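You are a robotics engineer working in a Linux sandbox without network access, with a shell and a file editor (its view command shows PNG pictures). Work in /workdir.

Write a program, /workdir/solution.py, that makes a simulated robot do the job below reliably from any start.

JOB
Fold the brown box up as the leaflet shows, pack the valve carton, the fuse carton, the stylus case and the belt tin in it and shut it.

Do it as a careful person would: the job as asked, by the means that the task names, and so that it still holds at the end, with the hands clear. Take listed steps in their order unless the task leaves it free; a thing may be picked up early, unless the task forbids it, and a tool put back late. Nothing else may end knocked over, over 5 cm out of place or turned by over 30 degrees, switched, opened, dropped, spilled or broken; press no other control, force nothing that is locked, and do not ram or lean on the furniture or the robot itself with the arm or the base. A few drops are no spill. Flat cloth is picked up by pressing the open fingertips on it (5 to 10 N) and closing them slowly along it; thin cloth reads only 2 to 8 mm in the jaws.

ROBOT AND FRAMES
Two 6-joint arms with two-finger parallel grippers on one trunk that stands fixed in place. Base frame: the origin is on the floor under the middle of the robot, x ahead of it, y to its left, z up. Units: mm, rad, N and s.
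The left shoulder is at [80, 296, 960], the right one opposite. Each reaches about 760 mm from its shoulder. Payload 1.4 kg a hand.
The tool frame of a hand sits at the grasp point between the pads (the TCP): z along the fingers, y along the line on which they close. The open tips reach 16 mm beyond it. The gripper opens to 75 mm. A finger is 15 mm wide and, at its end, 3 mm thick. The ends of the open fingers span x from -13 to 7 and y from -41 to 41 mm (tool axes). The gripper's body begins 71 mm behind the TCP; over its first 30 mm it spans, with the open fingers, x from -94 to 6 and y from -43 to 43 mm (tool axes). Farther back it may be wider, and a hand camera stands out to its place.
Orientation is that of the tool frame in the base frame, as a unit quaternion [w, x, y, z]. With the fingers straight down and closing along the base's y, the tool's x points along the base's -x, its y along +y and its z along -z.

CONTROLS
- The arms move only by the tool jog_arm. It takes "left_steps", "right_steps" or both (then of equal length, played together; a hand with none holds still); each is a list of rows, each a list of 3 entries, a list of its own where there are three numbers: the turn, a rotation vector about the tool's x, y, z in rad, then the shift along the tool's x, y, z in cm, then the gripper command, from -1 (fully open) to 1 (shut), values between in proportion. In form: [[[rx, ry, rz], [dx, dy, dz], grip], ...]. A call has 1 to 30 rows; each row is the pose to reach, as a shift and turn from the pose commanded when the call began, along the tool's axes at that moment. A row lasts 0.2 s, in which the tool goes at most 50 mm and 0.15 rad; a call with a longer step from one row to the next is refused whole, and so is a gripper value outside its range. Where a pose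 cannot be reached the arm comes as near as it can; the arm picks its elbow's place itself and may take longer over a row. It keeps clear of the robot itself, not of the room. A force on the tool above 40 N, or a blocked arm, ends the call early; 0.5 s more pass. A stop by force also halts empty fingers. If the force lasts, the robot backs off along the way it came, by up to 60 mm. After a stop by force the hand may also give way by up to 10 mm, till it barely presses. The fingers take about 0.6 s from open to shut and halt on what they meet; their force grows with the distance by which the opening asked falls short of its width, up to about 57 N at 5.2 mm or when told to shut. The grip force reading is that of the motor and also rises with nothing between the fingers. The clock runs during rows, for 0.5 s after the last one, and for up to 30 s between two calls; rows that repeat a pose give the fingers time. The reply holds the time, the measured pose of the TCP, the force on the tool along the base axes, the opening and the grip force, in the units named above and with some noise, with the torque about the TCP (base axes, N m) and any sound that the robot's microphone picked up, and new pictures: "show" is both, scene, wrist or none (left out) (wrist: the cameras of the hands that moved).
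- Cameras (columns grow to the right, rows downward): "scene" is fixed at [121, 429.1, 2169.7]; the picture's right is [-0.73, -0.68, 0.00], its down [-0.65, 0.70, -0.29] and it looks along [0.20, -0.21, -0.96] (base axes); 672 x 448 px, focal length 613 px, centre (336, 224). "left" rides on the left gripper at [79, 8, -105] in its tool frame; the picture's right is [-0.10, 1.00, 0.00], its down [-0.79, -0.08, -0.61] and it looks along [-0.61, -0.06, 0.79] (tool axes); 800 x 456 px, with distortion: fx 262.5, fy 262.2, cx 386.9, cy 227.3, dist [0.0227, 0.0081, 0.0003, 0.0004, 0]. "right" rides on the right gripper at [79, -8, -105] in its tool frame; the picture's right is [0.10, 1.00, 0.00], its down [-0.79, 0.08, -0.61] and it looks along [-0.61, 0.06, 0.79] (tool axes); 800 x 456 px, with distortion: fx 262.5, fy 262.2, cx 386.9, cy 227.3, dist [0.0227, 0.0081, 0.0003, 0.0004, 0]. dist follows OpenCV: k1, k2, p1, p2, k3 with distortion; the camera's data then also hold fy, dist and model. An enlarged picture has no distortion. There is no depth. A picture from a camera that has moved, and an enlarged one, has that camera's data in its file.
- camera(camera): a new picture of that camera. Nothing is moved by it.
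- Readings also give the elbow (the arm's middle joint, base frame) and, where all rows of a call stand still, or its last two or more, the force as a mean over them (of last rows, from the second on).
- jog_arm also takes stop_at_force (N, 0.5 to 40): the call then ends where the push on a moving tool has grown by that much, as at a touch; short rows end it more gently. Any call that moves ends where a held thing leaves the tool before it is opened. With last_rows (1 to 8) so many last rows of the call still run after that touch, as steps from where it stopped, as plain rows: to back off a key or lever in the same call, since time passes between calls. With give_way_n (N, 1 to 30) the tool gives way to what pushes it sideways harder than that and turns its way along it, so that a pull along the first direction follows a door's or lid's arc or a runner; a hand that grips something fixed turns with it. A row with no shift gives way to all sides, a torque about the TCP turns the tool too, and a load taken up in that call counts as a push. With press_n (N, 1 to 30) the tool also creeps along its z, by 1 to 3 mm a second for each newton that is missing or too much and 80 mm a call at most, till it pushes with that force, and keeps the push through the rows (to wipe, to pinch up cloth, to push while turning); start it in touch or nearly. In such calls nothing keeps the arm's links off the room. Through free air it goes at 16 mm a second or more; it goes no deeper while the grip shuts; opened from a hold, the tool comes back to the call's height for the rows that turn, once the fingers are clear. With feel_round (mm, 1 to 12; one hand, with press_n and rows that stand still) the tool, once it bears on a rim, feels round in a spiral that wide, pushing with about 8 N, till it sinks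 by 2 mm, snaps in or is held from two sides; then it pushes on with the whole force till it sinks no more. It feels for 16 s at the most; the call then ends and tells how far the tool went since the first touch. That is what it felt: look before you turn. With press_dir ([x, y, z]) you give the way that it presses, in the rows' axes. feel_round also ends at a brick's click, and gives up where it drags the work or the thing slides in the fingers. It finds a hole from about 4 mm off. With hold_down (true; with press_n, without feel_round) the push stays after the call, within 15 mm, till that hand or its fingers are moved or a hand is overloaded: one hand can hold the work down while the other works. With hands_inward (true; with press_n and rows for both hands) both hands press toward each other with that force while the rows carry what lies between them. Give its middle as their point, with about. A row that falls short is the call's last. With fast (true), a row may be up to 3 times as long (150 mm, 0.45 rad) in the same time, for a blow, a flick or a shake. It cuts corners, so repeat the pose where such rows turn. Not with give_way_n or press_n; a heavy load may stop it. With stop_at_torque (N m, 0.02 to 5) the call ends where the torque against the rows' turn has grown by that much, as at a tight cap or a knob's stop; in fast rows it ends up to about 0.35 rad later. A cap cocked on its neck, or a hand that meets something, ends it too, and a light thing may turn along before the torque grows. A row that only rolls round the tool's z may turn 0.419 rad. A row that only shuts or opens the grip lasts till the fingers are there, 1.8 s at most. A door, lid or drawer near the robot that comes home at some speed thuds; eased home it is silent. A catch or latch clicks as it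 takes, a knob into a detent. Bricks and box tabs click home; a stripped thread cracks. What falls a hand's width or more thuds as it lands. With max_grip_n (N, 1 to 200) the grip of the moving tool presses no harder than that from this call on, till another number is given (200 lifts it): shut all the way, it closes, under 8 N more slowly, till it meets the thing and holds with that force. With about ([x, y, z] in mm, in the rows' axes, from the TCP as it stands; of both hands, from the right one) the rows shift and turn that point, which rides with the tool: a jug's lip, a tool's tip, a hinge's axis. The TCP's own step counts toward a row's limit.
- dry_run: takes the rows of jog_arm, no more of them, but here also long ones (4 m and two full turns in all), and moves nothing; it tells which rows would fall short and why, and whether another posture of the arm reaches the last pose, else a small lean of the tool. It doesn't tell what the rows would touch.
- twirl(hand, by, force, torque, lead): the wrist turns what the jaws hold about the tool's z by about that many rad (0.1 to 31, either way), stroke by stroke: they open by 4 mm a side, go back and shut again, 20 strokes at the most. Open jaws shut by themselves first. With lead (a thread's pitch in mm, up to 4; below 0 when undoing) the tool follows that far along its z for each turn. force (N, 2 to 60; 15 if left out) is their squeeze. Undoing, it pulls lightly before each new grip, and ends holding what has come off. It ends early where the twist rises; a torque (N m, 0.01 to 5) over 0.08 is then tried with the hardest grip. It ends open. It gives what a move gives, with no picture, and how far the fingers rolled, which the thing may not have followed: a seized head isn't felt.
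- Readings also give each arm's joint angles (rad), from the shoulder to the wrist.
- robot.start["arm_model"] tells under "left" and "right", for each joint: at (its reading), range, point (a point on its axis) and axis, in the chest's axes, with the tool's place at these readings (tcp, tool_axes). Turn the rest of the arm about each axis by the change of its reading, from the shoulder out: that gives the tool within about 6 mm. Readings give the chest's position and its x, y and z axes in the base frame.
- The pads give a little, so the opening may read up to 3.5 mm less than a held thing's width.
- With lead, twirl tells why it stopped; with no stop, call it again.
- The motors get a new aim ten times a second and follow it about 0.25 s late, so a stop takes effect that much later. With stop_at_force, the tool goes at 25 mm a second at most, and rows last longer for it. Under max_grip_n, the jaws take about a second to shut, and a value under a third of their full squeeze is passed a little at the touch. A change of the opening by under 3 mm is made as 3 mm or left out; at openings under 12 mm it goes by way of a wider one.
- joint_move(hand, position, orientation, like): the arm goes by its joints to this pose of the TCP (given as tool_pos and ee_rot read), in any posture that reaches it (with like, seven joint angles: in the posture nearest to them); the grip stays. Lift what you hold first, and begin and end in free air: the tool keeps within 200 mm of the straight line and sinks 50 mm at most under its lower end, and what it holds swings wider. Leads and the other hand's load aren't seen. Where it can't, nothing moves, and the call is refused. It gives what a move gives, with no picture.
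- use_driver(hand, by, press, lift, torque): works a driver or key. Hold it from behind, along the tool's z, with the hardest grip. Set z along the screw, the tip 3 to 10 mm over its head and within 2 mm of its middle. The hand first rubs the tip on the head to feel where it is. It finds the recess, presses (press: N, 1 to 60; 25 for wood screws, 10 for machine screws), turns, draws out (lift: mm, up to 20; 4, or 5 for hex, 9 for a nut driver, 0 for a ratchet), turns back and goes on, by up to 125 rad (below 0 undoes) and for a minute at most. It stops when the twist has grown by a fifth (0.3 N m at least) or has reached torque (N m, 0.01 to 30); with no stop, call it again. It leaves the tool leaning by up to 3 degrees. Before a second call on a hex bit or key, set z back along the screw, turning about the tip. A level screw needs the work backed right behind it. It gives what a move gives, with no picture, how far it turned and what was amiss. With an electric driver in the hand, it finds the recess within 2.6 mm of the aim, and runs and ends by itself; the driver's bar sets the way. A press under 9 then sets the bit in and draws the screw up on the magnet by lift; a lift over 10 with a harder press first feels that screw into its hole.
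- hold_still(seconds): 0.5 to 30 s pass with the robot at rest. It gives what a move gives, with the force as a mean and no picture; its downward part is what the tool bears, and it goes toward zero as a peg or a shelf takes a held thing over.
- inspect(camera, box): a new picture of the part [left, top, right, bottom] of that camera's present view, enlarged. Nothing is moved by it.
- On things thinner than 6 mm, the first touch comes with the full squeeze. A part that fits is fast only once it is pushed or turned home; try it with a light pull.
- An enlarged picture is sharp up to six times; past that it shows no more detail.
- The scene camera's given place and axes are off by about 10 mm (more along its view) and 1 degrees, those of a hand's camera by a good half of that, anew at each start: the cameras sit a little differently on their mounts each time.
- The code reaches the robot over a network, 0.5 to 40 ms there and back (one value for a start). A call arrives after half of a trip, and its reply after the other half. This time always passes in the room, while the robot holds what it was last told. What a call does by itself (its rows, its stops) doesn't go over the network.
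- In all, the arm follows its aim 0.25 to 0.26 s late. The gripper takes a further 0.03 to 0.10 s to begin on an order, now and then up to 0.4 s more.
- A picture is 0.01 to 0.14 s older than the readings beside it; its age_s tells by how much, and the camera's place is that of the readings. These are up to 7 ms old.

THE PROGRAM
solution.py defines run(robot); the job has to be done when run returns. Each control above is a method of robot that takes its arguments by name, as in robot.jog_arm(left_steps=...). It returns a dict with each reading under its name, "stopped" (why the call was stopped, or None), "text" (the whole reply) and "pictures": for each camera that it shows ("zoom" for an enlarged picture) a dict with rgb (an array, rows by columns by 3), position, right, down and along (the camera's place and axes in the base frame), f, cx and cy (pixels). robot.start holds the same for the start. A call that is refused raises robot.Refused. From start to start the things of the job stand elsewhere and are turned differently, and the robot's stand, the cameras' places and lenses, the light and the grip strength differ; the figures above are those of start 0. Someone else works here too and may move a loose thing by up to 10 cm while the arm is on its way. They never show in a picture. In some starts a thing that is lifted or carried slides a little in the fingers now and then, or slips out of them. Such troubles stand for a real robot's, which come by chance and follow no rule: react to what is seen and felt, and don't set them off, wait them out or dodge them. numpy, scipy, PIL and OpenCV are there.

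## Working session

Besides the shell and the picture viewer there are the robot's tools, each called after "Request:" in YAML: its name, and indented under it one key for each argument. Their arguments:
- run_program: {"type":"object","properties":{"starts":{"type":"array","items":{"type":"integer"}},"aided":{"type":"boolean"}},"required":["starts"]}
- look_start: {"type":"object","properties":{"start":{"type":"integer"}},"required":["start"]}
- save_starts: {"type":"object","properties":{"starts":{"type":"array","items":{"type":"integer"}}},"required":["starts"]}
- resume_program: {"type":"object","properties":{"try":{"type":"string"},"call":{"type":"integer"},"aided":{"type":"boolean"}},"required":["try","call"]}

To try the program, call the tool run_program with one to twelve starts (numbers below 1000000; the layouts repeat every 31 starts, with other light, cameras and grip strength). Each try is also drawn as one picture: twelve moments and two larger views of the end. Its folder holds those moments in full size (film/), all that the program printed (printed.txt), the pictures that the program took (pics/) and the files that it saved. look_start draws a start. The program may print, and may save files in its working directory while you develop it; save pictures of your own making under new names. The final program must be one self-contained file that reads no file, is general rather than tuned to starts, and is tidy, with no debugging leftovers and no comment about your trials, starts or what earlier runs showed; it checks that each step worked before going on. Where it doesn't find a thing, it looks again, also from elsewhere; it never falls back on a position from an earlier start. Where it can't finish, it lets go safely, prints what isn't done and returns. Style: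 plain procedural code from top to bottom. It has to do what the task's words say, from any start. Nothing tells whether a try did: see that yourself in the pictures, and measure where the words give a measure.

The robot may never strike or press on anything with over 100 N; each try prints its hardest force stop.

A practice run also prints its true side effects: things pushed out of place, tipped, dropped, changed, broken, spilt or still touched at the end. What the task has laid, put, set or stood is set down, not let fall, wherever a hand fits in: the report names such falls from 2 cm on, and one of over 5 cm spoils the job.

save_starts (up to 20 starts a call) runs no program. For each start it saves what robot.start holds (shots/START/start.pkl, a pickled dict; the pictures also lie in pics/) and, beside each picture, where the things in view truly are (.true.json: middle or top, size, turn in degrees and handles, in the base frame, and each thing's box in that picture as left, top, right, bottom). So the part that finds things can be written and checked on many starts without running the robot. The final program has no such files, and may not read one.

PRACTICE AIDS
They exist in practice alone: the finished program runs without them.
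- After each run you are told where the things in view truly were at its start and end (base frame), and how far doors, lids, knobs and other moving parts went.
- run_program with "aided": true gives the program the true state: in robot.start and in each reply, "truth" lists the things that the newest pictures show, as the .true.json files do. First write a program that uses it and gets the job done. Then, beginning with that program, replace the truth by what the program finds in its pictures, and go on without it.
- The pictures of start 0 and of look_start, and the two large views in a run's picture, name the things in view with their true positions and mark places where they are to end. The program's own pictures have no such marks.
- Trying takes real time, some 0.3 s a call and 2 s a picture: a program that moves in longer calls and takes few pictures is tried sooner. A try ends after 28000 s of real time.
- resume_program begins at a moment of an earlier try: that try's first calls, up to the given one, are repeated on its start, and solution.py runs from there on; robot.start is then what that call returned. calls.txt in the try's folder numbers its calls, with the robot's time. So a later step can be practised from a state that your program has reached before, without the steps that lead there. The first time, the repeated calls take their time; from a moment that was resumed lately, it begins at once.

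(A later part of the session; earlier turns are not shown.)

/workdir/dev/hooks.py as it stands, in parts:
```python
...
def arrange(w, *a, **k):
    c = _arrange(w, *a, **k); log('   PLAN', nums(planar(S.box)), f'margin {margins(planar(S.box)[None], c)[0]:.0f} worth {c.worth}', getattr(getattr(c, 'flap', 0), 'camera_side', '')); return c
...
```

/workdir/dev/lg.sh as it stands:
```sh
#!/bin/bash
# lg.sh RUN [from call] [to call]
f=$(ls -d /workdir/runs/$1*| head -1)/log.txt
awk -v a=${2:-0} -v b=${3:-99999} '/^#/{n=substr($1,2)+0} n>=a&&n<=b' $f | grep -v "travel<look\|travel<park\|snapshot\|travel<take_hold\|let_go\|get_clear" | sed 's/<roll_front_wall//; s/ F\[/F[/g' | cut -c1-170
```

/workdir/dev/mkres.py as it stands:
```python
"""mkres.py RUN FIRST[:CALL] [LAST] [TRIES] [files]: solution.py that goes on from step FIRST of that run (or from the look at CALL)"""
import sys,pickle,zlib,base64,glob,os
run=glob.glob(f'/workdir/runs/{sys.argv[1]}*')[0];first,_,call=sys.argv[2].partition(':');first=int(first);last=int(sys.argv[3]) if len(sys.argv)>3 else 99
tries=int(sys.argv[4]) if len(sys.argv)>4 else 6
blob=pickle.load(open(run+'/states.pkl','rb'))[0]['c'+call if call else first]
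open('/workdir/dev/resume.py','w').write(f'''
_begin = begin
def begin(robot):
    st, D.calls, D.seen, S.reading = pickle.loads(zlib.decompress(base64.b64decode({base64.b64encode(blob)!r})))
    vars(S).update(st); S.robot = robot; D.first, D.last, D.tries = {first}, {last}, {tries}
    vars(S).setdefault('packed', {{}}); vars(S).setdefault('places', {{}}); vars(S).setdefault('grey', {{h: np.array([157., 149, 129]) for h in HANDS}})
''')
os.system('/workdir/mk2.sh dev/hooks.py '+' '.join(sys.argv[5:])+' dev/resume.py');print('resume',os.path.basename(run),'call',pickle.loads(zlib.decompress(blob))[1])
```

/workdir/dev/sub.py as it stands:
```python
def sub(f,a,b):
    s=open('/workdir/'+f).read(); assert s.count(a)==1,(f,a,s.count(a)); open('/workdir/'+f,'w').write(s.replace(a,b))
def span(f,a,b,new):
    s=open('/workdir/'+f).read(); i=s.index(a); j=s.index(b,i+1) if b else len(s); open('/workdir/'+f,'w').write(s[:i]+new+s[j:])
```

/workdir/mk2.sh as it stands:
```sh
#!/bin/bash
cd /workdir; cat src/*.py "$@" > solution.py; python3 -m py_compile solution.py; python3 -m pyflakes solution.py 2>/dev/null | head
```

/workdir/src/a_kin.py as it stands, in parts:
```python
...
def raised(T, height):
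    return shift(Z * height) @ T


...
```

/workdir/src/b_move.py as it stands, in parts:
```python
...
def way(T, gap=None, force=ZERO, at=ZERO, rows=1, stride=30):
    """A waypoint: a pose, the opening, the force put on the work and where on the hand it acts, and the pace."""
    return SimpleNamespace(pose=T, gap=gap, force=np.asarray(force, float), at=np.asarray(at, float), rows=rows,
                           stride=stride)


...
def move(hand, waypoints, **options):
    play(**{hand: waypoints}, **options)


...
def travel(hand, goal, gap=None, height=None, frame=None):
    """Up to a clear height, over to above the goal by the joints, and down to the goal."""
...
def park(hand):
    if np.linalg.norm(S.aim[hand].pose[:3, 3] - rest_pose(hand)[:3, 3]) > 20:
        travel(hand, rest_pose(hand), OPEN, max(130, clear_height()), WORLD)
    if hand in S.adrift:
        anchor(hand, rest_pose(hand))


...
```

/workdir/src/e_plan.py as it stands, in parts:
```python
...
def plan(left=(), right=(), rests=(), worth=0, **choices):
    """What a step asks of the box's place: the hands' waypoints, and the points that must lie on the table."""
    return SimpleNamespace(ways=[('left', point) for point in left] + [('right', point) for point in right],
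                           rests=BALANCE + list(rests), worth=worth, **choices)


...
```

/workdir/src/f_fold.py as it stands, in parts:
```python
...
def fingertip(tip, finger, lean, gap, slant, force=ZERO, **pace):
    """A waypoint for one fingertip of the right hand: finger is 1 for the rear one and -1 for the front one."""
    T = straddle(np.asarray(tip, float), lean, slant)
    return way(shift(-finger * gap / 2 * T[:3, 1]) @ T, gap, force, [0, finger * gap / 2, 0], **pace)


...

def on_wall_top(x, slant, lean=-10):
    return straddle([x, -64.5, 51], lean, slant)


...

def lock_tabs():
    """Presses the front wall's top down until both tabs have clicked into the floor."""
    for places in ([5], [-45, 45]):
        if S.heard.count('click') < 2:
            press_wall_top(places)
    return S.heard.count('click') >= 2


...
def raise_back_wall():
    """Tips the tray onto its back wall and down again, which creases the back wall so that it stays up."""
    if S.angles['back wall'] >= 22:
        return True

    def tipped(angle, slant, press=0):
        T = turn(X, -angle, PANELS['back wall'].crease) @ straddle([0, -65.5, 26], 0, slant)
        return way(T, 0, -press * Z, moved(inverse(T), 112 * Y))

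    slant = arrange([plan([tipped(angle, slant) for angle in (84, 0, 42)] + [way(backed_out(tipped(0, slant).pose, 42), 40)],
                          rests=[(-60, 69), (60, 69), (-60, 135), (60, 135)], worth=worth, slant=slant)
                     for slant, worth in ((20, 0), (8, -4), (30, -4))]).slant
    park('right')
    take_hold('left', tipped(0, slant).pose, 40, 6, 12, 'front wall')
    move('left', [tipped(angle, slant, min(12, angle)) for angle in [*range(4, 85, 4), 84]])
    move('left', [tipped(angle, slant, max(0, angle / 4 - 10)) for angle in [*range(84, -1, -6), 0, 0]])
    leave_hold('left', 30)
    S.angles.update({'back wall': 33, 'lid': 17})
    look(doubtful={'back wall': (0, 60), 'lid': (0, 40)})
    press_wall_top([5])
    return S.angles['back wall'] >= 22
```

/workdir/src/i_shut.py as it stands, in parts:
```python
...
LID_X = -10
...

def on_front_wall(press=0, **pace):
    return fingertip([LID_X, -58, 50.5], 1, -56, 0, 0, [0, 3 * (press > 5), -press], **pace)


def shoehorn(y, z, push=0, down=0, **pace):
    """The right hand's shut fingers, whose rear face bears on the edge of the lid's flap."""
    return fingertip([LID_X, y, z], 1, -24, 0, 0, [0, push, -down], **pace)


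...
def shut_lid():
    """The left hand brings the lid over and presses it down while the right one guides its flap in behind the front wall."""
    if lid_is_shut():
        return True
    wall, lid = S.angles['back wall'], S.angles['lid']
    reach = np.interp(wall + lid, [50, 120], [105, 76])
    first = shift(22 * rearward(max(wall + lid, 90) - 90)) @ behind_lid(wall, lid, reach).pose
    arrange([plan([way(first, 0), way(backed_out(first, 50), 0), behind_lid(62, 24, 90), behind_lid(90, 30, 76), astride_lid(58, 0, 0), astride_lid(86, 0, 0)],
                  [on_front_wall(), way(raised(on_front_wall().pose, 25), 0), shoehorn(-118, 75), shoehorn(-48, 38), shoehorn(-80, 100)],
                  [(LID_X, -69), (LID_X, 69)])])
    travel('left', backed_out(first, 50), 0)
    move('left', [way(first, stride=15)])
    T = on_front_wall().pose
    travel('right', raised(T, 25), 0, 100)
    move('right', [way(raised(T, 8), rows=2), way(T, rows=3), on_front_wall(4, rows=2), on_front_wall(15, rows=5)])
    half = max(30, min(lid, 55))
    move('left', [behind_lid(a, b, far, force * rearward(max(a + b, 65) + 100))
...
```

Request:
resume_program:
  try: "075_start2"
  call: 378
  aided: true

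```text
start 2: the program crashed; ended at 921 s after 0 calls; force stops 0; side effects: none; picture: runs/076_start2/film.png
truly, at the start (base frame, mm): brown box middle [432.0, 160.0, 741.0], turned 8.0 degrees; valve carton middle [302.0, -117.0, 762.0], turned -84.0 degrees; brown box inside top [432.0, 162.0, 743.0], turned 8.0 degrees; fuse carton middle [371.0, -142.0, 762.0], turned -99.0 degrees; stylus case middle [442.0, -107.0, 760.0], turned -78.0 degrees; belt tin middle [516.0, -137.0, 759.0], turned -90.0 degrees; brown box left side middle [313.0, 143.0, 741.0], turned to 0.0 degrees (shut 90.0, open 0.0); brown box left front ear middle [327.0, 49.0, 741.0], turned to -0.0 degrees (shut 90.0, open 0.0); brown box left back ear middle [300.0, 235.0, 741.0], turned to 0.0 degrees (shut 90.0, open 0.0); brown box front wall middle [446.0, 68.0, 741.0], turned to -0.0 degrees (shut 90.0, open 0.0); brown box wall top middle [449.0, 40.0, 741.0], turned to -0.0 degrees (shut 90.0, open 0.0); brown box back wall middle [419.0, 252.0, 741.0], turned to -0.0 degrees (shut 90.0, open 0.0); brown box inner wall middle [453.0, 14.0, 741.0], turned to -0.0 degrees (shut 90.0, open 0.0); brown box left lid wing middle [298.0, 327.0, 741.0], turned to 0.0 degrees (shut 90.0, open 0.0); putty tin middle [520.0, -375.0, 757.0], turned -100.0 degrees; brown box lid middle [407.0, 339.0, 741.0], turned to -0.0 degrees (shut 90.0, open 0.0)
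truly, at the end (base frame, mm): brown box middle [391.0, 174.0, 742.0], turned -11.0 degrees; valve carton middle [302.0, -117.0, 762.0], turned -84.0 degrees; brown box inside top [391.0, 176.0, 743.0], turned -11.0 degrees; fuse carton middle [371.0, -142.0, 762.0], turned -99.0 degrees; stylus case middle [442.0, -107.0, 760.0], turned -78.0 degrees; belt tin middle [516.0, -137.0, 759.0], turned -90.0 degrees; brown box left lid wing middle [337.0, 373.0, 759.0], turned to 89.7 degrees (shut 90.0, open 0.0); brown box left back ear middle [336.0, 258.0, 766.0], turned to 77.8 degrees (shut 90.0, open 0.0); brown box lid middle [427.0, 352.0, 741.0], turned to 0.0 degrees (shut 90.0, open 0.0); brown box back wall middle [410.0, 266.0, 742.0], turned to -0.1 degrees (shut 90.0, open 0.0); brown box left side middle [296.0, 194.0, 766.0], turned to 88.7 degrees (shut 90.0, open 0.0); brown box right back ear middle [475.0, 230.0, 766.0], turned to 77.8 degrees (shut 90.0, open 0.0); brown box lid flap middle [444.0, 434.0, 742.0], turned to 0.2 degrees (shut 90.0, open 0.0); brown box right lid wing middle [535.0, 333.0, 742.0], turned to 0.6 degrees (shut 90.0, open 0.0); brown box wall top middle [378.0, 110.0, 790.0], turned to 80.6 degrees (shut 90.0, open 0.0); brown box left front ear middle [312.0, 123.0, 766.0], turned to 89.6 degrees (shut 90.0, open 0.0)
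truly, parts that move: brown box left side turns from 90 (shut) to 0 (open) degrees: 0 at the start, 0 to 89.9 on the way, 88.7 at the end; brown box left front ear turns from 90 (shut) to 0 (open) degrees: -0 at the start, -0 to 107.9 on the way, 89.6 at the end; brown box left back ear turns from 90 (shut) to 0 (open) degrees: 0 at the start, 0 to 77.9 on the way, 77.8 at the end; brown box front wall turns from 90 (shut) to 0 (open) degrees: -0 at the start, -0 to 91.3 on the way, 89.5 at the end; brown box wall top turns from 90 (shut) to 0 (open) degrees: -0 at the start, -0 to 97.7 on the way, 80.6 at the end; brown box back wall turns from 90 (shut) to 0 (open) degrees: -0 at the start, -0.4 to 0.2 on the way, -0.1 at the end; brown box inner wall turns from 90 (shut) to 0 (open) degrees: -0 at the start, -0 to 108.8 on the way, 98.5 at the end; brown box left lid wing turns from 90 (shut) to 0 (open) degrees: 0 at the start, 0 to 89.7 on the way, 89.7 at the end
Traceback (most recent call last):
  File "solution.py", line 2050, in run
    try: _run(robot)
         ~~~~^^^^^^^
  File "solution.py", line 1977, in run
    if not attempt(what, step, *arguments):
           ~~~~~~~^^^^^^^^^^^^^^^^^^^^^^^^
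  File "solution.py", line 2034, in attempt
    D.states[D.step] = state(); log(f'== {D.step} {what}'); c = D.calls
                                ~~~^^^^^^^^^^^^^^^^^^^^^^^
  File "solution.py", line 1991, in log
    def log(*a): print(*a, file=D.log, flush=True)
                 ~~~~~^^^^^^^^^^^^^^^^^^^^^^^^^^^^
TypeError: print() got an unexpected keyword argument 'file'

During handling of the above exception, another exception occurred:

Traceback (most recent call last):
  File "solution.py", line 2051, in run
    except Exception: print(traceback.format_exc()[-900:] if 'dev: enough' not in traceback.format_exc()[-30:] else 'enough tries')
                      ~~~~~^^^^^^^^^^^^^^^^^^^^^^^^^^^^^^^^^^^^^^^^^^^^^^^^^^^^^^^^^^^^^^^^^^^^^^^^^^^^^^^^^^^^^^^^^^^^^^^^^^^^^^^^
  File "solution.py", line 2027, in print
    def print(*a): log('   !!', *a); _print(*a)
                   ~~~^^^^^^^^^^^^^
  File "solution.py", line 1991, in log
    def log(*a): print(*a, file=D.log, flush=True)
                 ~~~~~^^^^^^^^^^^^^^^^^^^^^^^^^^^^
TypeError: print() got an unexpected keyword argument 'file'
```

```bash
cd /workdir; sed -i 's/^def log(\*a): print(\*a, file=D.log, flush=True)/def log(*a): _print(*a, file=D.log, flush=True)/' dev/hooks.py; python3 dev/mkres.py 075 8:378 99 2
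```

```text
resume 075_start2 call 378
```

Request:
resume_program:
  try: "075_start2"
  call: 378
  aided: true

```text
start 2: the program ran to its end; ended at 1163 s after 100 calls; force stops 0; side effects: none; picture: runs/077_start2/film.png
truly, at the start (base frame, mm): brown box middle [432.0, 160.0, 741.0], turned 8.0 degrees; valve carton middle [302.0, -117.0, 762.0], turned -84.0 degrees; brown box inside top [432.0, 162.0, 743.0], turned 8.0 degrees; fuse carton middle [371.0, -142.0, 762.0], turned -99.0 degrees; stylus case middle [442.0, -107.0, 760.0], turned -78.0 degrees; belt tin middle [516.0, -137.0, 759.0], turned -90.0 degrees; brown box left side middle [313.0, 143.0, 741.0], turned to 0.0 degrees (shut 90.0, open 0.0); brown box left front ear middle [327.0, 49.0, 741.0], turned to -0.0 degrees (shut 90.0, open 0.0); brown box left back ear middle [300.0, 235.0, 741.0], turned to 0.0 degrees (shut 90.0, open 0.0); brown box front wall middle [446.0, 68.0, 741.0], turned to -0.0 degrees (shut 90.0, open 0.0); brown box wall top middle [449.0, 40.0, 741.0], turned to -0.0 degrees (shut 90.0, open 0.0); brown box back wall middle [419.0, 252.0, 741.0], turned to -0.0 degrees (shut 90.0, open 0.0); brown box inner wall middle [453.0, 14.0, 741.0], turned to -0.0 degrees (shut 90.0, open 0.0); brown box left lid wing middle [298.0, 327.0, 741.0], turned to 0.0 degrees (shut 90.0, open 0.0); putty tin middle [520.0, -375.0, 757.0], turned -100.0 degrees; brown box lid middle [407.0, 339.0, 741.0], turned to -0.0 degrees (shut 90.0, open 0.0)
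truly, at the end (base frame, mm): brown box middle [355.0, 144.0, 741.0], turned -5.0 degrees; valve carton middle [302.0, -117.0, 762.0], turned -84.0 degrees; brown box inside top [356.0, 146.0, 743.0], turned -5.0 degrees; fuse carton middle [371.0, -142.0, 762.0], turned -99.0 degrees; stylus case middle [442.0, -107.0, 760.0], turned -78.0 degrees; belt tin middle [516.0, -137.0, 759.0], turned -90.0 degrees; brown box lid flap middle [372.0, 335.0, 881.0], turned to 54.1 degrees (shut 90.0, open 0.0); brown box left lid wing middle [276.0, 293.0, 828.0], turned to 89.4 degrees (shut 90.0, open 0.0); brown box lid middle [369.0, 297.0, 814.0], turned to 17.6 degrees (shut 90.0, open 0.0); brown box left back ear middle [289.0, 221.0, 768.0], turned to 78.2 degrees (shut 90.0, open 0.0); order board middle [416.0, -127.0, 745.0], turned -90.0 degrees; brown box right lid wing middle [458.0, 277.0, 828.0], turned to 94.3 degrees (shut 90.0, open 0.0); brown box back wall middle [363.0, 234.0, 754.0], turned to 30.6 degrees (shut 90.0, open 0.0); brown box left side middle [256.0, 153.0, 766.0], turned to 83.3 degrees (shut 90.0, open 0.0); brown box right back ear middle [434.0, 209.0, 768.0], turned to 78.4 degrees (shut 90.0, open 0.0); brown box wall top middle [347.0, 46.0, 782.0], turned to 51.9 degrees (shut 90.0, open 0.0)
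truly, parts that move: brown box left side turns from 90 (shut) to 0 (open) degrees: 0 at the start, 0 to 88.7 on the way, 83.3 at the end; brown box left front ear turns from 90 (shut) to 0 (open) degrees: -0 at the start, -0 to 89.7 on the way, 83 at the end; brown box left back ear turns from 90 (shut) to 0 (open) degrees: 0 at the start, 0 to 89.3 on the way, 78.2 at the end; brown box front wall turns from 90 (shut) to 0 (open) degrees: -0 at the start, -0 to 90.1 on the way, 51.3 at the end; brown box wall top turns from 90 (shut) to 0 (open) degrees: -0 at the start, -0 to 81 on the way, 51.9 at the end; brown box back wall turns from 90 (shut) to 0 (open) degrees: -0 at the start, -0.2 to 86.5 on the way, 30.6 at the end; brown box inner wall turns from 90 (shut) to 0 (open) degrees: -0 at the start, -0 to 110.6 on the way, 59.9 at the end; brown box left lid wing turns from 90 (shut) to 0 (open) degrees: 0 at the start, 0 to 89.7 on the way, 89.4 at the end
         ~~~~~~~^^^^^^^^^^^^^^^^^^
  File "solution.py", line 1746, in pick_up
    before, (grip, slant) = S.places[name], choose_grip(name, gap, liked)
                                            ~~~~~~~~~~~^^^^^^^^^^^^^^^^^^
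  File "solution.py", line 2043, in choose_grip
    T, slant = _choose_grip(name, gap, liked); log(f'   GRIP slant {slant} z {nums(100 * T[:3, 2])} margin {grip_margin(name, S.places[name] @ T, gap):.0f}'); return T, slant
               ~~~~~~~~~~~~^^^^^^^^^^^^^^^^^^
  File "solution.py", line 1732, in choose_grip
    margin = grip_margin(name, S.places[name] @ T, gap)
  File "solution.py", line 1716, in grip_margin
    for other, place in [*S.places.items(), *((other, S.box @ T) for other, T in S.packed.items())]:
                                                                                 ^^^^^^^^^^^^^^
AttributeError: 'list' object has no attribute 'items'

8:54 9:22 10:22 real 189s cpu 21s
```

```bash
cd /workdir; dev/lg.sh 077
```

```text
== 8 fold the right wing
#380 take_hold<move_box L d[-2 1 -2]F[0 0 2] g32.2/0
#381 set_jaws<clamp L d[-3 2 -3]F[-0 -1 1] g2.2/50 brown[387 174 743 -12 1]
#382 slide_to<move_box L d[-2 2 -2]F[2 -0 -0] g2.2/50 brown[377 173 743 -10 1]
#384 leave_hold<move_box L d[0 1 0]F[-3 2 -0] g30.0/0
   fit match 0.86 support 88 doubt 0.6 {}
   LOOK [380 175 -10] err [2 -0 0] LF96/91
   PLAN [380 175 -10] margin 26 worth 0 90
#387 travel<raise_flap L d[-2 -0 -3]F[-0 -0 1] g75.1/0
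#388 land<raise_flap L d[-3 -1 -3]F[-7 -2 17] g74.7/0
#389 pry<raise_flap L d[-2 -1 -4]F[5 0 17] g66.2/14
#390 pry<raise_flap L d[-7 -2 -6]F[-2 -2 16] g48.8/0 RW10
#391 pry<raise_flap L d[4 -2 -1]F[0 -0 7] g74.7/0
#392 land<raise_flap L d[1 -1 -4]F[3 0 19] g74.7/0
#393 pry<raise_flap L d[-0 -1 -4]F[4 0 17] g67.3/14 brown[379 173 742 -10 0]
#394 pry<raise_flap L d[-3 -2 -5]F[1 0 13] g42.5/0 RW23
#395 pry<raise_flap L d[3 -2 -1]F[-6 -1 7] g74.7/0
#396 raise_flap<fold_flap L d[2 -1 1]F[8 2 -2] g75.1/0
   fit match 0.87 support 94 doubt 0.5 {'RW': (25, 3.0)}
   fit match 0.86 support 107 doubt 0.5 {'RW': (25, 4.1)}
   fit match 0.80 support 105 doubt 0.3 {'RW': (25, 5.5)}
   fit match 0.89 support 110 doubt 0.5 {'RW': (25, 3.7)}
   fit match 0.88 support 107 doubt 0.6 {'RW': (25, 4.6)}
   LOOK [383 174 -10] err [4 -0 -0] LF96/91
   PLAN [383 174 -10] margin 26 worth -8 90
#407 travel<fold_flap L d[-0 -1 -1]F[-13 -1 2] g59.9/0
#408 travel<fold_flap L d[1 1 -1]F[-1 1 1] g59.9/0
#409 fold_flap<flatten_wing L d[-1 0 9]F[0 -0 5] g2.2/50 brown[375 176 742 -10 0] RW72
#410 set_jaws<clamp L d[-1 1 9]F[-2 -0 3] g2.2/51
#411 fold_flap<flatten_wing L d[-1 -1 9]F[-11 -1 4] g2.2/50 RW69
#412 slide_to<arrange L d[5 2 10]F[6 0 4] g1.9/49 brown[348 175 742 -10 0] RW71
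   PLAN [346 172 -10] margin 26 worth 0 
#413 fold_flap<flatten_wing L d[7 5 8]F[-1 -1 5] g1.9/50 brown[356 176 742 -10 0] RW128
#414 fold_flap<flatten_wing L d[13 3 10]F[-7 -1 5] g1.9/50 RW75
#416 leave_hold<fold_flap L d[0 2 1]F[-6 -1 -0] g30.0/0
   fit match 0.89 support 89 doubt 0.6 {'RW': (69, 1.5)}
   LOOK [361 178 -10] err [4 -0 0] LF96/91 IW95/98
   PLAN [361 178 -10] margin 26 worth 0 90
#419 travel<flatten_wing L d[-2 1 -2]F[1 0 1] g75.1/0
#420 flatten_wing L d[-2 0 -2]F[-1 -1 2] g75.1/0
#421 land<flatten_wing L d[-3 -1 -3]F[0 -2 17] g74.7/0
#422 flatten_wing L d[9 -3 -4]F[0 -0 20] g28.5/0 RW168
#423 flatten_wing L d[2 -1 -2]F[-4 1 11] g72.2/0 RW87
#424 land<flatten_wing L d[-2 -1 -3]F[1 0 18] g74.7/0
#425 flatten_wing L d[8 -2 -3]F[-2 -2 19] g28.9/0 RW169
#426 flatten_wing L d[1 -1 -2]F[-3 -0 8] g72.2/0 RW92
#427 land<flatten_wing L d[-0 -1 -3]F[-1 -0 19] g74.7/0
#428 flatten_wing L d[9 0 -3]F[-3 -0 21] g28.9/0 RW168
#429 flatten_wing L d[2 1 -2]F[-4 -1 11] g72.2/0 RW94
#430 flatten_wing L d[-1 2 2]F[-6 -1 0] g72.2/0
   fit match 0.87 support 87 doubt 0.5 {'RW': (94, 0.8)}
   LOOK [359 178 -10] err [2 -0 -0] LF96/91 IW95/98
== 9 fold the lid's flap
   PLAN [359 178 -10] margin 26 worth 0 180
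#433 travel<raise_flap L d[-2 1 -2]F[0 1 2] g75.1/0
#434 land<raise_flap L d[-2 2 -3]F[2 -0 18] g74.7/0
#435 pry<raise_flap L d[-1 0 -3]F[-1 3 15] g61.8/8 brown[357 179 742 -10 0]
#436 pry<raise_flap L d[-1 -0 -3]F[1 5 16] g58.5/8 FL31
#437 pry<raise_flap L d[-1 5 -1]F[-0 -0 6] g74.7/0 FL11
#438 land<raise_flap L d[-0 3 -3]F[2 0 18] g74.7/0
#439 pry<raise_flap L d[0 3 -3]F[-2 3 16] g61.4/9 brown[358 181 742 -10 0]
#440 pry<raise_flap L d[2 3 -5]F[4 7 14] g35.9/10 brown[355 165 742 -10 0] FL48
#441 pry<raise_flap L d[1 12 0]F[2 3 3] g74.7/0 FL29
#442 raise_flap<fold_flap L d[-1 3 0]F[1 0 -2] g74.7/0
   fit match 0.92 support 100 doubt 0.4 {'FL': (29, 2.9)}
   LOOK [357 166 -10] err [1 -1 -0] LF96/91 IW94/98
   PLAN [357 166 -10] margin 26 worth 0 180
#445 travel<fold_flap L d[-1 0 -2]F[-0 1 1] g59.6/0
#446 fold_flap L d[-3 -6 1]F[-0 -0 -0] g2.6/14 brown[351 162 741 -10 0] FL66
#447 set_jaws<clamp L d[-3 -6 1]F[-1 -0 -0] g2.6/13
#448 fold_flap L d[-2 -4 1]F[3 2 -0] g2.6/13 FL68
   PLAN [357 166 -10] margin 26 worth 0 
#449 fold_flap L d[-1 -2 1]F[1 -0 2] g2.6/13 brown[350 165 742 -10 0] FL108
#450 fold_flap L d[-1 -1 -0]F[-3 -3 0] g2.6/13 brown[351 167 742 -10 0] FL71
#452 leave_hold<fold_flap L d[-0 0 -0]F[-2 -1 -3] g29.6/0
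   fit match 0.95 support 103 doubt 0.4 {'FL': (55, 1.3)}
   LOOK [354 168 -10] err [3 -1 -0] LF96/91 IW94/98 WT84/80
== 10 raise the back wall
#456 take_hold<move_box L d[-2 0 -1]F[-1 0 -0] g31.8/0
#457 set_jaws<clamp L d[-3 0 -3]F[-2 0 0] g2.2/51 brown[348 168 742 -10 0]
#458 slide_to<move_box L d[1 -0 -1]F[-2 0 -1] g2.2/50 brown[368 168 744 -3 0]
#460 leave_hold<move_box L d[1 0 0]F[9 -4 -1] g30.0/0
   fit match 0.93 support 89 doubt 0.4 {}
   LOOK [372 168 -3] err [4 -1 0] LF96/91 IW94/98 WT84/80
   PLAN [372 168 -3] margin 23 worth 0 
#464 take_hold<raise_back_wall L d[-2 1 -2]F[-2 0 0] g40.3/0
#465 set_jaws<clamp L d[0 -1 -2]F[1 -1 0] g8.9/50 brown[369 171 742 -3 0]
#466 raise_back_wall L d[2 -0 -3]F[1 -4 7] g8.5/50 brown[380 230 810 1 86] WT69 IW111 BW86 LID18 LB89
#467 raise_back_wall L d[-2 0 -0]F[-2 2 1] g8.5/50 brown[367 172 742 -3 1] LB83 RB83 BW34
#469 leave_hold<raise_back_wall L d[-0 1 0]F[-0 0 -1] g29.6/0 brown[357 157 758 -5 14] WT59 IW67 FW84 LF89 LS87 RS87 LB81 RB81
   fit match 0.87 support 110 doubt 0.5 {'BW': (32, 2.6), 'LID': (17, 3.2)}
   fit match 0.69 support 86 doubt 0.7 {'LID': (19, 2.9)}
   LOOK [359 142 -5] err [4 -4 -0] LF99/82 RS83/87 RF90/82 IW94/59 FW94/53 WT85/51
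   PLAN [359 142 -5] margin 26 worth 0 
#475 travel<press_wall_top R d[-2 -1 -2]F[-0 -0 -0] g0.0/39 RS83
#476 press_wall_top<raise_back_wall R d[-2 1 -1]F[0 0 -2] g0.0/38 FW51
== 11 pack the valve carton
   PLAN [359 142 -5] margin 26 worth -6 
#477 travel<search_for R d[2 0 0]F[1 1 1] g75.1/0 BW31
   SPOT valve carton [0.93] [302 -121 96] err [0 -4 0 0]
   SPOT fuse carton [0.86, 0.45, 0.39] [371 -146 82] err [0 -4 0 1]
   SPOT stylus case [0.94] [439 -112 102] err [-3 -5 0 0]
   SPOT belt tin [0.9, 0.28, 0.2] [514 -140 0] err [-2 -3 0 -90]
   !!          ~~~~~~~^^^^^^^^^^^^^^^^^^
  File "solution.py", line 1746, in pick_up
    before, (grip, slant) = S.places[name], choose_grip(name, gap, liked)
                                            ~~~~~~~~~~~^^^^^^^^^^^^^^^^^^
  File "solution.py", line 2043, in choose_grip
    T, slant = _choose_grip(name, gap, liked); log(f'   GRIP slant {slant} z {nums(100 * T[:3, 2])} margin {grip_margin(name, S.places[name] @ T, gap):.0f}'); return T, s
               ~~~~~~~~~~~~^^^^^^^^^^^^^^^^^^
  File "solution.py", line 1732, in choose_grip
    margin = grip_margin(name, S.places[name] @ T, gap)
  File "solution.py", line 1716, in grip_margin
    for other, place in [*S.places.items(), *((other, S.box @ T) for other, T in S.packed.items())]:
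                                                                                 ^^^^^^^^^^^^^^
AttributeError: 'list' object has no attribute 'items'

   !! 8:54 9:22 10:22 real 189s cpu 21s
```

```bash
cd /workdir
python3 - <<'EOF'
exec(open('/workdir/dev/sub.py').read())
f='src/f_fold.py'
span(f,'def on_wall_top(','def lock_tabs(','''def on_wall_top(x, press=0, lean=-56, **pace):
    """The right hand's shut fingers, leaning far forward, on the inner edge of the front wall's top."""
    return fingertip([x, -58.5, 50.5], 1, lean, 0, 0, [0, press / 7, -press], **pace)


def press_wall_top(places):
    lean = arrange([plan(right=[way(raised(on_wall_top(x, 0, lean).pose, up), 0) for x in places for up in (0, 25)],
                         rests=[(x, -69) for x in places], worth=worth, lean=lean) for lean, worth in ((-56, 0), (-45, -5))]).lean
    park('left')
    travel('right', raised(on_wall_top(places[0], 0, lean).pose, 22), 0, 100)
    for x in places:
        T = on_wall_top(x, 0, lean).pose
        move('right', [way(raised(T, 12), stride=15), way(T, rows=3), on_wall_top(x, 23, lean, rows=8), on_wall_top(x, 23, lean, rows=3)])
        move('right', [way(T, rows=4), way(raised(T, 20), rows=2)])


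''')
sub(f,"""    slant = arrange([plan([tipped(angle""","""    press_wall_top([5])
    slant = arrange([plan([tipped(angle""")
sub(f,"""    move('left', [tipped(angle, slant, min(12, angle)) for angle in [*range(4, 85, 4), 84]])
""","""    for part in (range(4, 21, 4), range(24, 41, 4), range(44, 61, 4), [*range(64, 85, 4), 84]):
        move('left', [tipped(angle, slant, min(12, angle)) for angle in part])
""")
f='src/i_shut.py'
span(f,'def on_front_wall(','def shoehorn','')
s=open(f).read().replace('on_front_wall()','on_wall_top(LID_X)').replace('on_front_wall(','on_wall_top(LID_X, ');open(f,'w').write(s)
sub('dev/mkres.py',"vars(S).setdefault('packed', {{}});","S.packed = dict(vars(S).get('packed', {{}}));")
EOF
python3 dev/mkres.py 077 10 99 2
```

```text
resume 077_start2 call 454
```

Request:
resume_program:
  try: "077_start2"
  call: 454
  aided: true

```text
start 2: the program ran to its end; ended at 1403 s after 113 calls; force stops 0; side effects: none; picture: runs/078_start2/film.png
truly, at the start (base frame, mm): brown box middle [432.0, 160.0, 741.0], turned 8.0 degrees; valve carton middle [302.0, -117.0, 762.0], turned -84.0 degrees; brown box inside top [432.0, 162.0, 743.0], turned 8.0 degrees; fuse carton middle [371.0, -142.0, 762.0], turned -99.0 degrees; stylus case middle [442.0, -107.0, 760.0], turned -78.0 degrees; belt tin middle [516.0, -137.0, 759.0], turned -90.0 degrees; brown box left side middle [313.0, 143.0, 741.0], turned to 0.0 degrees (shut 90.0, open 0.0); brown box left front ear middle [327.0, 49.0, 741.0], turned to -0.0 degrees (shut 90.0, open 0.0); brown box left back ear middle [300.0, 235.0, 741.0], turned to 0.0 degrees (shut 90.0, open 0.0); brown box front wall middle [446.0, 68.0, 741.0], turned to -0.0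 degrees (shut 90.0, open 0.0); brown box wall top middle [449.0, 40.0, 741.0], turned to -0.0 degrees (shut 90.0, open 0.0); brown box back wall middle [419.0, 252.0, 741.0], turned to -0.0 degrees (shut 90.0, open 0.0); brown box inner wall middle [453.0, 14.0, 741.0], turned to -0.0 degrees (shut 90.0, open 0.0); brown box left lid wing middle [298.0, 327.0, 741.0], turned to 0.0 degrees (shut 90.0, open 0.0); putty tin middle [520.0, -375.0, 757.0], turned -100.0 degrees; brown box lid middle [407.0, 339.0, 741.0], turned to -0.0 degrees (shut 90.0, open 0.0)
truly, at the end (base frame, mm): brown box middle [342.0, 91.0, 741.0], turned -10.0 degrees; brown box inside top [342.0, 93.0, 743.0], turned -10.0 degrees; brown box left back ear middle [285.0, 169.0, 766.0], turned to 89.4 degrees (shut 90.0, open 0.0); brown box back wall middle [354.0, 160.0, 766.0], turned to 87.4 degrees (shut 90.0, open 0.0); brown box left lid wing middle [251.0, 112.0, 770.0], turned to 88.8 degrees (shut 90.0, open 0.0); brown box left side middle [246.0, 109.0, 766.0], turned to 89.7 degrees (shut 90.0, open 0.0); brown box lid middle [343.0, 98.0, 788.0], turned to 94.1 degrees (shut 90.0, open 0.0); putty tin middle [520.0, -375.0, 757.0], turned -100.0 degrees; order board middle [416.0, -127.0, 745.0], turned -90.0 degrees; brown box wall top middle [330.0, 26.0, 790.0], turned to 83.4 degrees (shut 90.0, open 0.0); brown box lid flap middle [331.0, 34.0, 766.0], turned to 85.6 degrees (shut 90.0, open 0.0); brown box inner wall middle [330.0, 30.0, 767.0], turned to 95.6 degrees (shut 90.0, open 0.0); brown box right side middle [437.0, 74.0, 766.0], turned to 89.7 degrees (shut 90.0, open 0.0); brown box front wall middle [329.0, 23.0, 766.0], turned to 89.4 degrees (shut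 90.0, open 0.0); record brush middle [615.0, -375.0, 759.0], turned -8.0 degrees
truly, parts that move: brown box left side turns from 90 (shut) to 0 (open) degrees: 0 at the start, 0 to 89.7 on the way, 89.7 at the end; brown box left front ear turns from 90 (shut) to 0 (open) degrees: -0 at the start, -0 to 90.4 on the way, 89.6 at the end; brown box left back ear turns from 90 (shut) to 0 (open) degrees: 0 at the start, 0 to 93.7 on the way, 89.4 at the end; brown box front wall turns from 90 (shut) to 0 (open) degrees: -0 at the start, -0 to 90.6 on the way, 89.4 at the end; brown box wall top turns from 90 (shut) to 0 (open) degrees: -0 at the start, -0 to 86.2 on the way, 83.4 at the end; brown box back wall turns from 90 (shut) to 0 (open) degrees: -0 at the start, -0.2 to 90.6 on the way, 87.4 at the end; brown box inner wall turns from 90 (shut) to 0 (open) degrees: -0 at the start, -0 to 105.1 on the way, 95.6 at the end; brown box left lid wing turns from 90 (shut) to 0 (open) degrees: 0 at the start, 0 to 89.7 on the way, 88.8 at the end
10:33 11:24 12:12 13:12 14:14 15:17 real 411s cpu 56s
```

```bash
cd /workdir; dev/lg.sh 078
```

```text
== 10 raise the back wall
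   PLAN [354 168 -10] margin 26 worth 0 
#456 travel<press_wall_top R d[-2 -1 -1]F[0 1 1] g0.0/39
#457 press_wall_top<raise_back_wall R d[-2 -0 -2]F[-0 -4 14] g0.0/39 WT83 IW96
#458 press_wall_top<raise_back_wall R d[-3 -0 1]F[1 2 -2] g0.0/38
#461 take_hold<move_box L d[-2 0 -2]F[-0 -0 0] g31.8/0
#462 set_jaws<clamp L d[-2 -0 -3]F[0 -0 1] g2.2/50 brown[349 168 742 -10 0]
#463 slide_to<move_box L d[1 -0 -1]F[-2 -0 -0] g2.2/50 brown[369 169 743 -3 0]
#465 leave_hold<move_box L d[-0 -0 -1]F[-2 0 -1] g30.0/0
   fit match 0.86 support 83 doubt 0.4 {}
   LOOK [372 170 -3] err [3 -1 0] LF96/91
   PLAN [372 170 -3] margin 24 worth 0 
#469 take_hold<raise_back_wall L d[-0 0 -1]F[-0 -1 1] g40.0/0
#470 set_jaws<clamp L d[-0 -0 -1]F[-0 0 0] g8.9/50 brown[369 173 742 -3 0]
#471 raise_back_wall L d[-4 -7 -4]F[3 -2 6] g9.2/50 brown[366 173 765 -3 18] WT85 BW17 LID2
#472 raise_back_wall L d[-3 -9 3]F[2 -4 6] g10.4/50 brown[367 185 794 -2 35] IW94 BW20 LID16
#473 raise_back_wall L d[-4 -8 14]F[-5 -6 16] g11.8/50 brown[368 206 821 -3 54] LB80 RB80 BW24 LID30
#474 raise_back_wall L d[-7 -3 -3]F[-2 -2 9] g8.9/50 brown[369 232 810 -3 84] WT75 IW105 BW84 LB89 RB89 LID9
#475 raise_back_wall L d[-1 1 0]F[-1 1 0] g8.9/50 brown[369 174 742 -3 0] LB83 RB83 BW32
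#477 leave_hold<raise_back_wall L d[-0 -0 1]F[4 -1 -0] g29.6/0
   fit match 0.36 support 39 doubt 0.7 {'BW': (33, 4.3), 'LID': (17, 7.1)}
   fit match 0.63 support 84 doubt 0.7 {'BW': (33, 3.0), 'LID': (17, 3.9)}
   fit match 0.85 support 105 doubt 0.8 {'BW': (33, 3.0), 'LID': (17, 3.7)}
   fit match 0.82 support 76 doubt 0.6 {'BW': (29, 1.8), 'LID': (11, 2.5)}
   LOOK [372 174 -3] err [3 -2 -0] LS92/89 LF96/91 IW93/105 WT86/75 FL51/54
   PLAN [372 174 -3] margin 26 worth 0 
#485 travel<press_wall_top R d[-1 0 -0]F[1 0 0] g0.0/39
#486 press_wall_top<raise_back_wall R d[-3 2 -2]F[-0 -3 15] g0.0/39 WT81 IW98
#487 press_wall_top<raise_back_wall R d[-5 -1 2]F[0 -0 -2] g0.0/38
== 11 pack the valve carton
#490 take_hold<move_box L d[-2 -0 -2]F[-1 0 1] g31.8/0
#491 set_jaws<clamp L d[-3 0 -3]F[-1 1 2] g2.2/50 brown[367 174 742 -3 0]
#492 slide_to<move_box L d[1 -0 -2]F[2 -2 -1] g2.2/50 brown[344 98 742 -10 0]
#494 leave_hold<move_box L d[-1 -2 -0]F[-0 -0 -2] g30.0/0
   fit match 0.85 support 90 doubt 0.5 {}
   LOOK [349 98 -10] err [4 -2 0] LF96/91 IW93/98 WT86/81
   PLAN [349 98 -10] margin 26 worth 0 
#498 travel<search_for R d[3 1 1]F[-1 -0 -1] g75.1/0
   SPOT valve carton [0.93] [302 -121 96] err [0 -4 0 0]
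   SPOT fuse carton [0.87, 0.44, 0.39] [370 -146 82] err [-1 -4 0 1]
   SPOT stylus case [0.94] [438 -111 102] err [-4 -4 0 0]
   SPOT belt tin [0.91] [514 -139 0] err [-2 -2 0 -90]
   GRIP slant 14 z [24 0 -97] margin 26
#500 travel<pick_up R d[-0 -2 -1]F[-3 -2 1] g75.1/0
   SPOT valve carton [0.91] [302 -121 96] err [0 -4 0 0]
#502 pick_up<pack R d[-2 -0 -2]F[-0 0 0] g45.9/0
#503 set_jaws<clamp R d[-3 0 -3]F[0 -2 -1] g23.3/17 valve[300 -117 762 -83 0]
#504 carry_to<pack R d[-1 -1 0]F[-1 -1 1] g23.3/18 valve[296 109 814 -99 1]
   fit match 0.92 support 79 doubt 0.3 {}
#506 pack R d[-0 -1 -1]F[-3 -8 0] g23.3/17 valve[293 113 813 -99 1]
#507 set_down<pack R d[-1 -1 3]F[0 1 2] g23.3/17 valve[292 112 756 -99 1]
#509 set_down<pack R d[1 0 1]F[-0 -0 -2] g37.4/0
#510 set_jaws<pack R d[1 0 1]F[1 2 0] g75.1/0
   SPOT valve carton [0.93] [292 115 82] err [-0 3 -0 1]
== 12 pack the fuse carton
   PLAN [344 102 -9] margin 26 worth 0 
   GRIP slant 14 z [24 0 -97] margin 26
#512 travel<pick_up R d[0 -1 -2]F[-0 1 2] g75.1/0
   SPOT fuse carton [0.86, 0.71] [371 -147 80] err [0 -5 0 -1]
#514 pick_up<pack R d[-1 -1 -2]F[0 0 1] g45.5/0
#515 set_jaws<clamp R d[-1 -3 -3]F[-0 -1 1] g23.7/19
#516 carry_to<pack R d[-0 -0 1]F[5 6 -1] g23.7/19 fuse[399 98 814 -99 0]
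   fit match 0.84 support 87 doubt 0.2 {}
#518 pack R d[0 -1 0]F[-0 0 0] g23.7/19
#519 set_down<pack R d[-1 -1 3]F[-0 1 2] g23.7/18 fuse[399 97 755 -99 1]
#521 set_down<pack R d[2 -1 -0]F[6 10 -0] g37.4/0
#522 set_jaws<pack R d[0 -0 1]F[2 2 -1] g74.4/0
   SPOT fuse carton [0.93] [400 100 80] err [1 3 -0 -1]
== 13 pack the stylus case
   PLAN [345 101 -9] margin 26 worth 0 
   GRIP slant 14 z [-24 -0 -97] margin 26
#524 travel<pick_up R d[0 -1 -1]F[1 0 1] g74.4/0
   SPOT stylus case [0.87] [442 -103 104] err [0 4 0 2]
#526 pick_up<pack R d[-1 -1 -2]F[-3 -4 2] g52.5/0
#527 set_jaws<clamp R d[-1 -1 -3]F[1 1 1] g29.2/19
#528 carry_to<pack R d[2 2 1]F[-0 0 1] g29.2/19 stylus[345 79 813 80 1]
   fit match 0.89 support 71 doubt 0.2 {}
#530 pack R d[0 1 -2]F[1 0 -1] g29.2/19 stylus[342 79 810 80 0]
#531 set_down<pack R d[-1 -1 2]F[0 -0 3] g29.2/19 stylus[340 78 753 80 0]
#533 set_down<pack R d[-2 0 0]F[1 2 -3] g43.3/0
#534 set_jaws<pack R d[-1 0 -0]F[0 2 -1] g75.1/0
   SPOT stylus case [0.88] [338 79 80] err [0 1 -0 0]
== 14 pack the belt tin
   PLAN [344 102 -9] margin 26 worth 0 
   GRIP slant 14 z [0 -24 -97] margin 26
#536 travel<pick_up R d[-21 27 11]F[9 6 -0] g75.1/0
#537 travel<pick_up R d[-0 -1 -2]F[0 1 1] g75.1/0
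   SPOT belt tin [0.76] [517 -135 0] err [1 2 0 -90]
#539 pick_up<pack R d[-1 -1 -0]F[-0 -1 1] g68.1/0
#540 set_jaws<clamp R d[-1 -1 -4]F[-1 -0 0] g45.9/18
#541 carry_to<pack R d[1 2 -3]F[-2 -8 -2] g45.9/19 belt[352 134 809 81 0]
#542 carry_to<pack R d[1 2 -2]F[-1 -1 0] g45.9/19
   fit match 0.75 support 48 doubt 0.6 {}
#544 pack R d[0 1 -5]F[2 1 0] g45.9/18 belt[351 133 807 81 0]
#545 set_down<pack R d[-1 -1 2]F[0 -0 3] g45.9/18 belt[349 132 752 81 0]
#547 set_down<pack R d[-1 -0 -0]F[-1 -0 -1] g59.9/0
#548 set_jaws<pack R d[-1 1 2]F[-0 -1 -0] g74.7/0
   SPOT belt tin [0.76, 0.28, 0.3, -0.0] [349 134 0] err [0 2 0 -81]
== 15 shut the lid
   PLAN [344 102 -9] margin 26 worth 0 
#550 travel<shut_lid L d[-1 1 -1]F[-0 -1 0] g0.0/34
#551 shut_lid L d[-1 -1 -2]F[-0 0 2] g0.0/34
#552 travel<shut_lid R d[-1 -1 -1]F[-0 0 1] g0.0/36
#553 shut_lid R d[-1 -1 -3]F[-0 -4 15] g0.0/36
#554 shut_lid L d[-2 -0 -2]F[3 3 -0] g0.0/34 LID25 BW90 LB90
#555 shut_lid L d[-5 1 -5]F[0 1 6] g59.9/1 WT83 IW96 LID56 RB90
#556 shut_lid R d[-0 -0 0]F[-2 -2 1] g0.0/37
#557 shut_lid R d[3 8 5]F[1 -3 1] g0.0/36 L d[-5 0 -3]F[-0 4 2] g59.6/0 FL93
#558 shut_lid R d[2 3 1]F[1 -4 1] g0.0/36 L d[-5 -1 -1]F[-1 4 7] g56.6/1 valve[291 110 755 -99 0] fuse[398 95 755 -99 0] belt[349 130 752 81 0] FL116 LID64
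#559 shut_lid R d[2 -1 -7]F[-2 0 -0] g0.0/36 L d[-6 6 -2]F[-1 3 17] g57.0/2 stylus[337 76 753 80 0] FL112 BW86 LID83
#560 shut_lid R d[-1 -2 -1]F[-1 2 -2] g0.0/36 L d[-6 -2 -5]F[-3 5 10] g54.0/0 brown[341 91 741 -10 0] valve[289 103 755 -100 0] fuse[396 87 755 -100 0] stylus[334 69 753 
#561 shut_lid L d[-1 -1 1]F[-0 0 -2] g54.0/0 FL86 LID94 BW87 LB89
   fit match 0.80 support 24 doubt 1.5 {}
   fit match 0.35 support 28 doubt 0.7 {'LID': (20, 10.0), 'FL': (62, 10.0)}
   fit match 0.36 support 16 doubt 1.0 {'LID': (35, 3.7), 'FL': (62, 9.0)}
   fit match 0.24 support 11 doubt 1.1 {'LID': (55, 3.6), 'FL': (62, 7.7)}
   fit match 0.25 support 23 doubt 1.4 {'LID': (55, 4.1), 'FL': (62, 3.3)}
   fit match 0.78 support 45 doubt 1.7 {'LID': (88, 2.3), 'FL': (62, 2.6)}
   fit match 0.92 support 34 doubt 1.5 {}
   fit match 0.40 support 34 doubt 0.6 {'LID': (20, 10.0), 'FL': (62, 10.0)}
   fit match 0.29 support 23 doubt 1.0 {'LID': (35, 4.7), 'FL': (62, 9.6)}
   fit match 0.00 support 0 doubt 5.4 {'LID': (55, 10.0), 'FL': (62, 10.0)}
   fit match 0.53 support 46 doubt 1.3 {'LID': (68, 3.0), 'FL': (62, 9.8)}
   fit match 0.55 support 23 doubt 1.8 {'LID': (89, 2.2), 'FL': (62, 10.0)}
   fit match 0.81 support 43 doubt 1.0 {}
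   fit match 0.29 support 29 doubt 1.1 {'LID': (20, 10.0), 'FL': (62, 10.0)}
   fit match 0.24 support 26 doubt 1.2 {'LID': (35, 4.3), 'FL': (62, 9.3)}
   fit match 0.22 support 24 doubt 1.0 {'LID': (55, 4.4), 'FL': (62, 9.2)}
   fit match 0.32 support 7 doubt 1.2 {'LID': (67, 2.7), 'FL': (69, 2.8)}
   fit match 0.68 support 49 doubt 1.4 {'LID': (50, 2.0), 'FL': (62, 3.5)}
   LOOK [349 88 -10] err [6 -5 -0] LF97/91 RS94/89 WT87/83 RW90/94
   !! 10:33 11:24 12:12 13:12 14:14 15:17 real 411s cpu 56s
```

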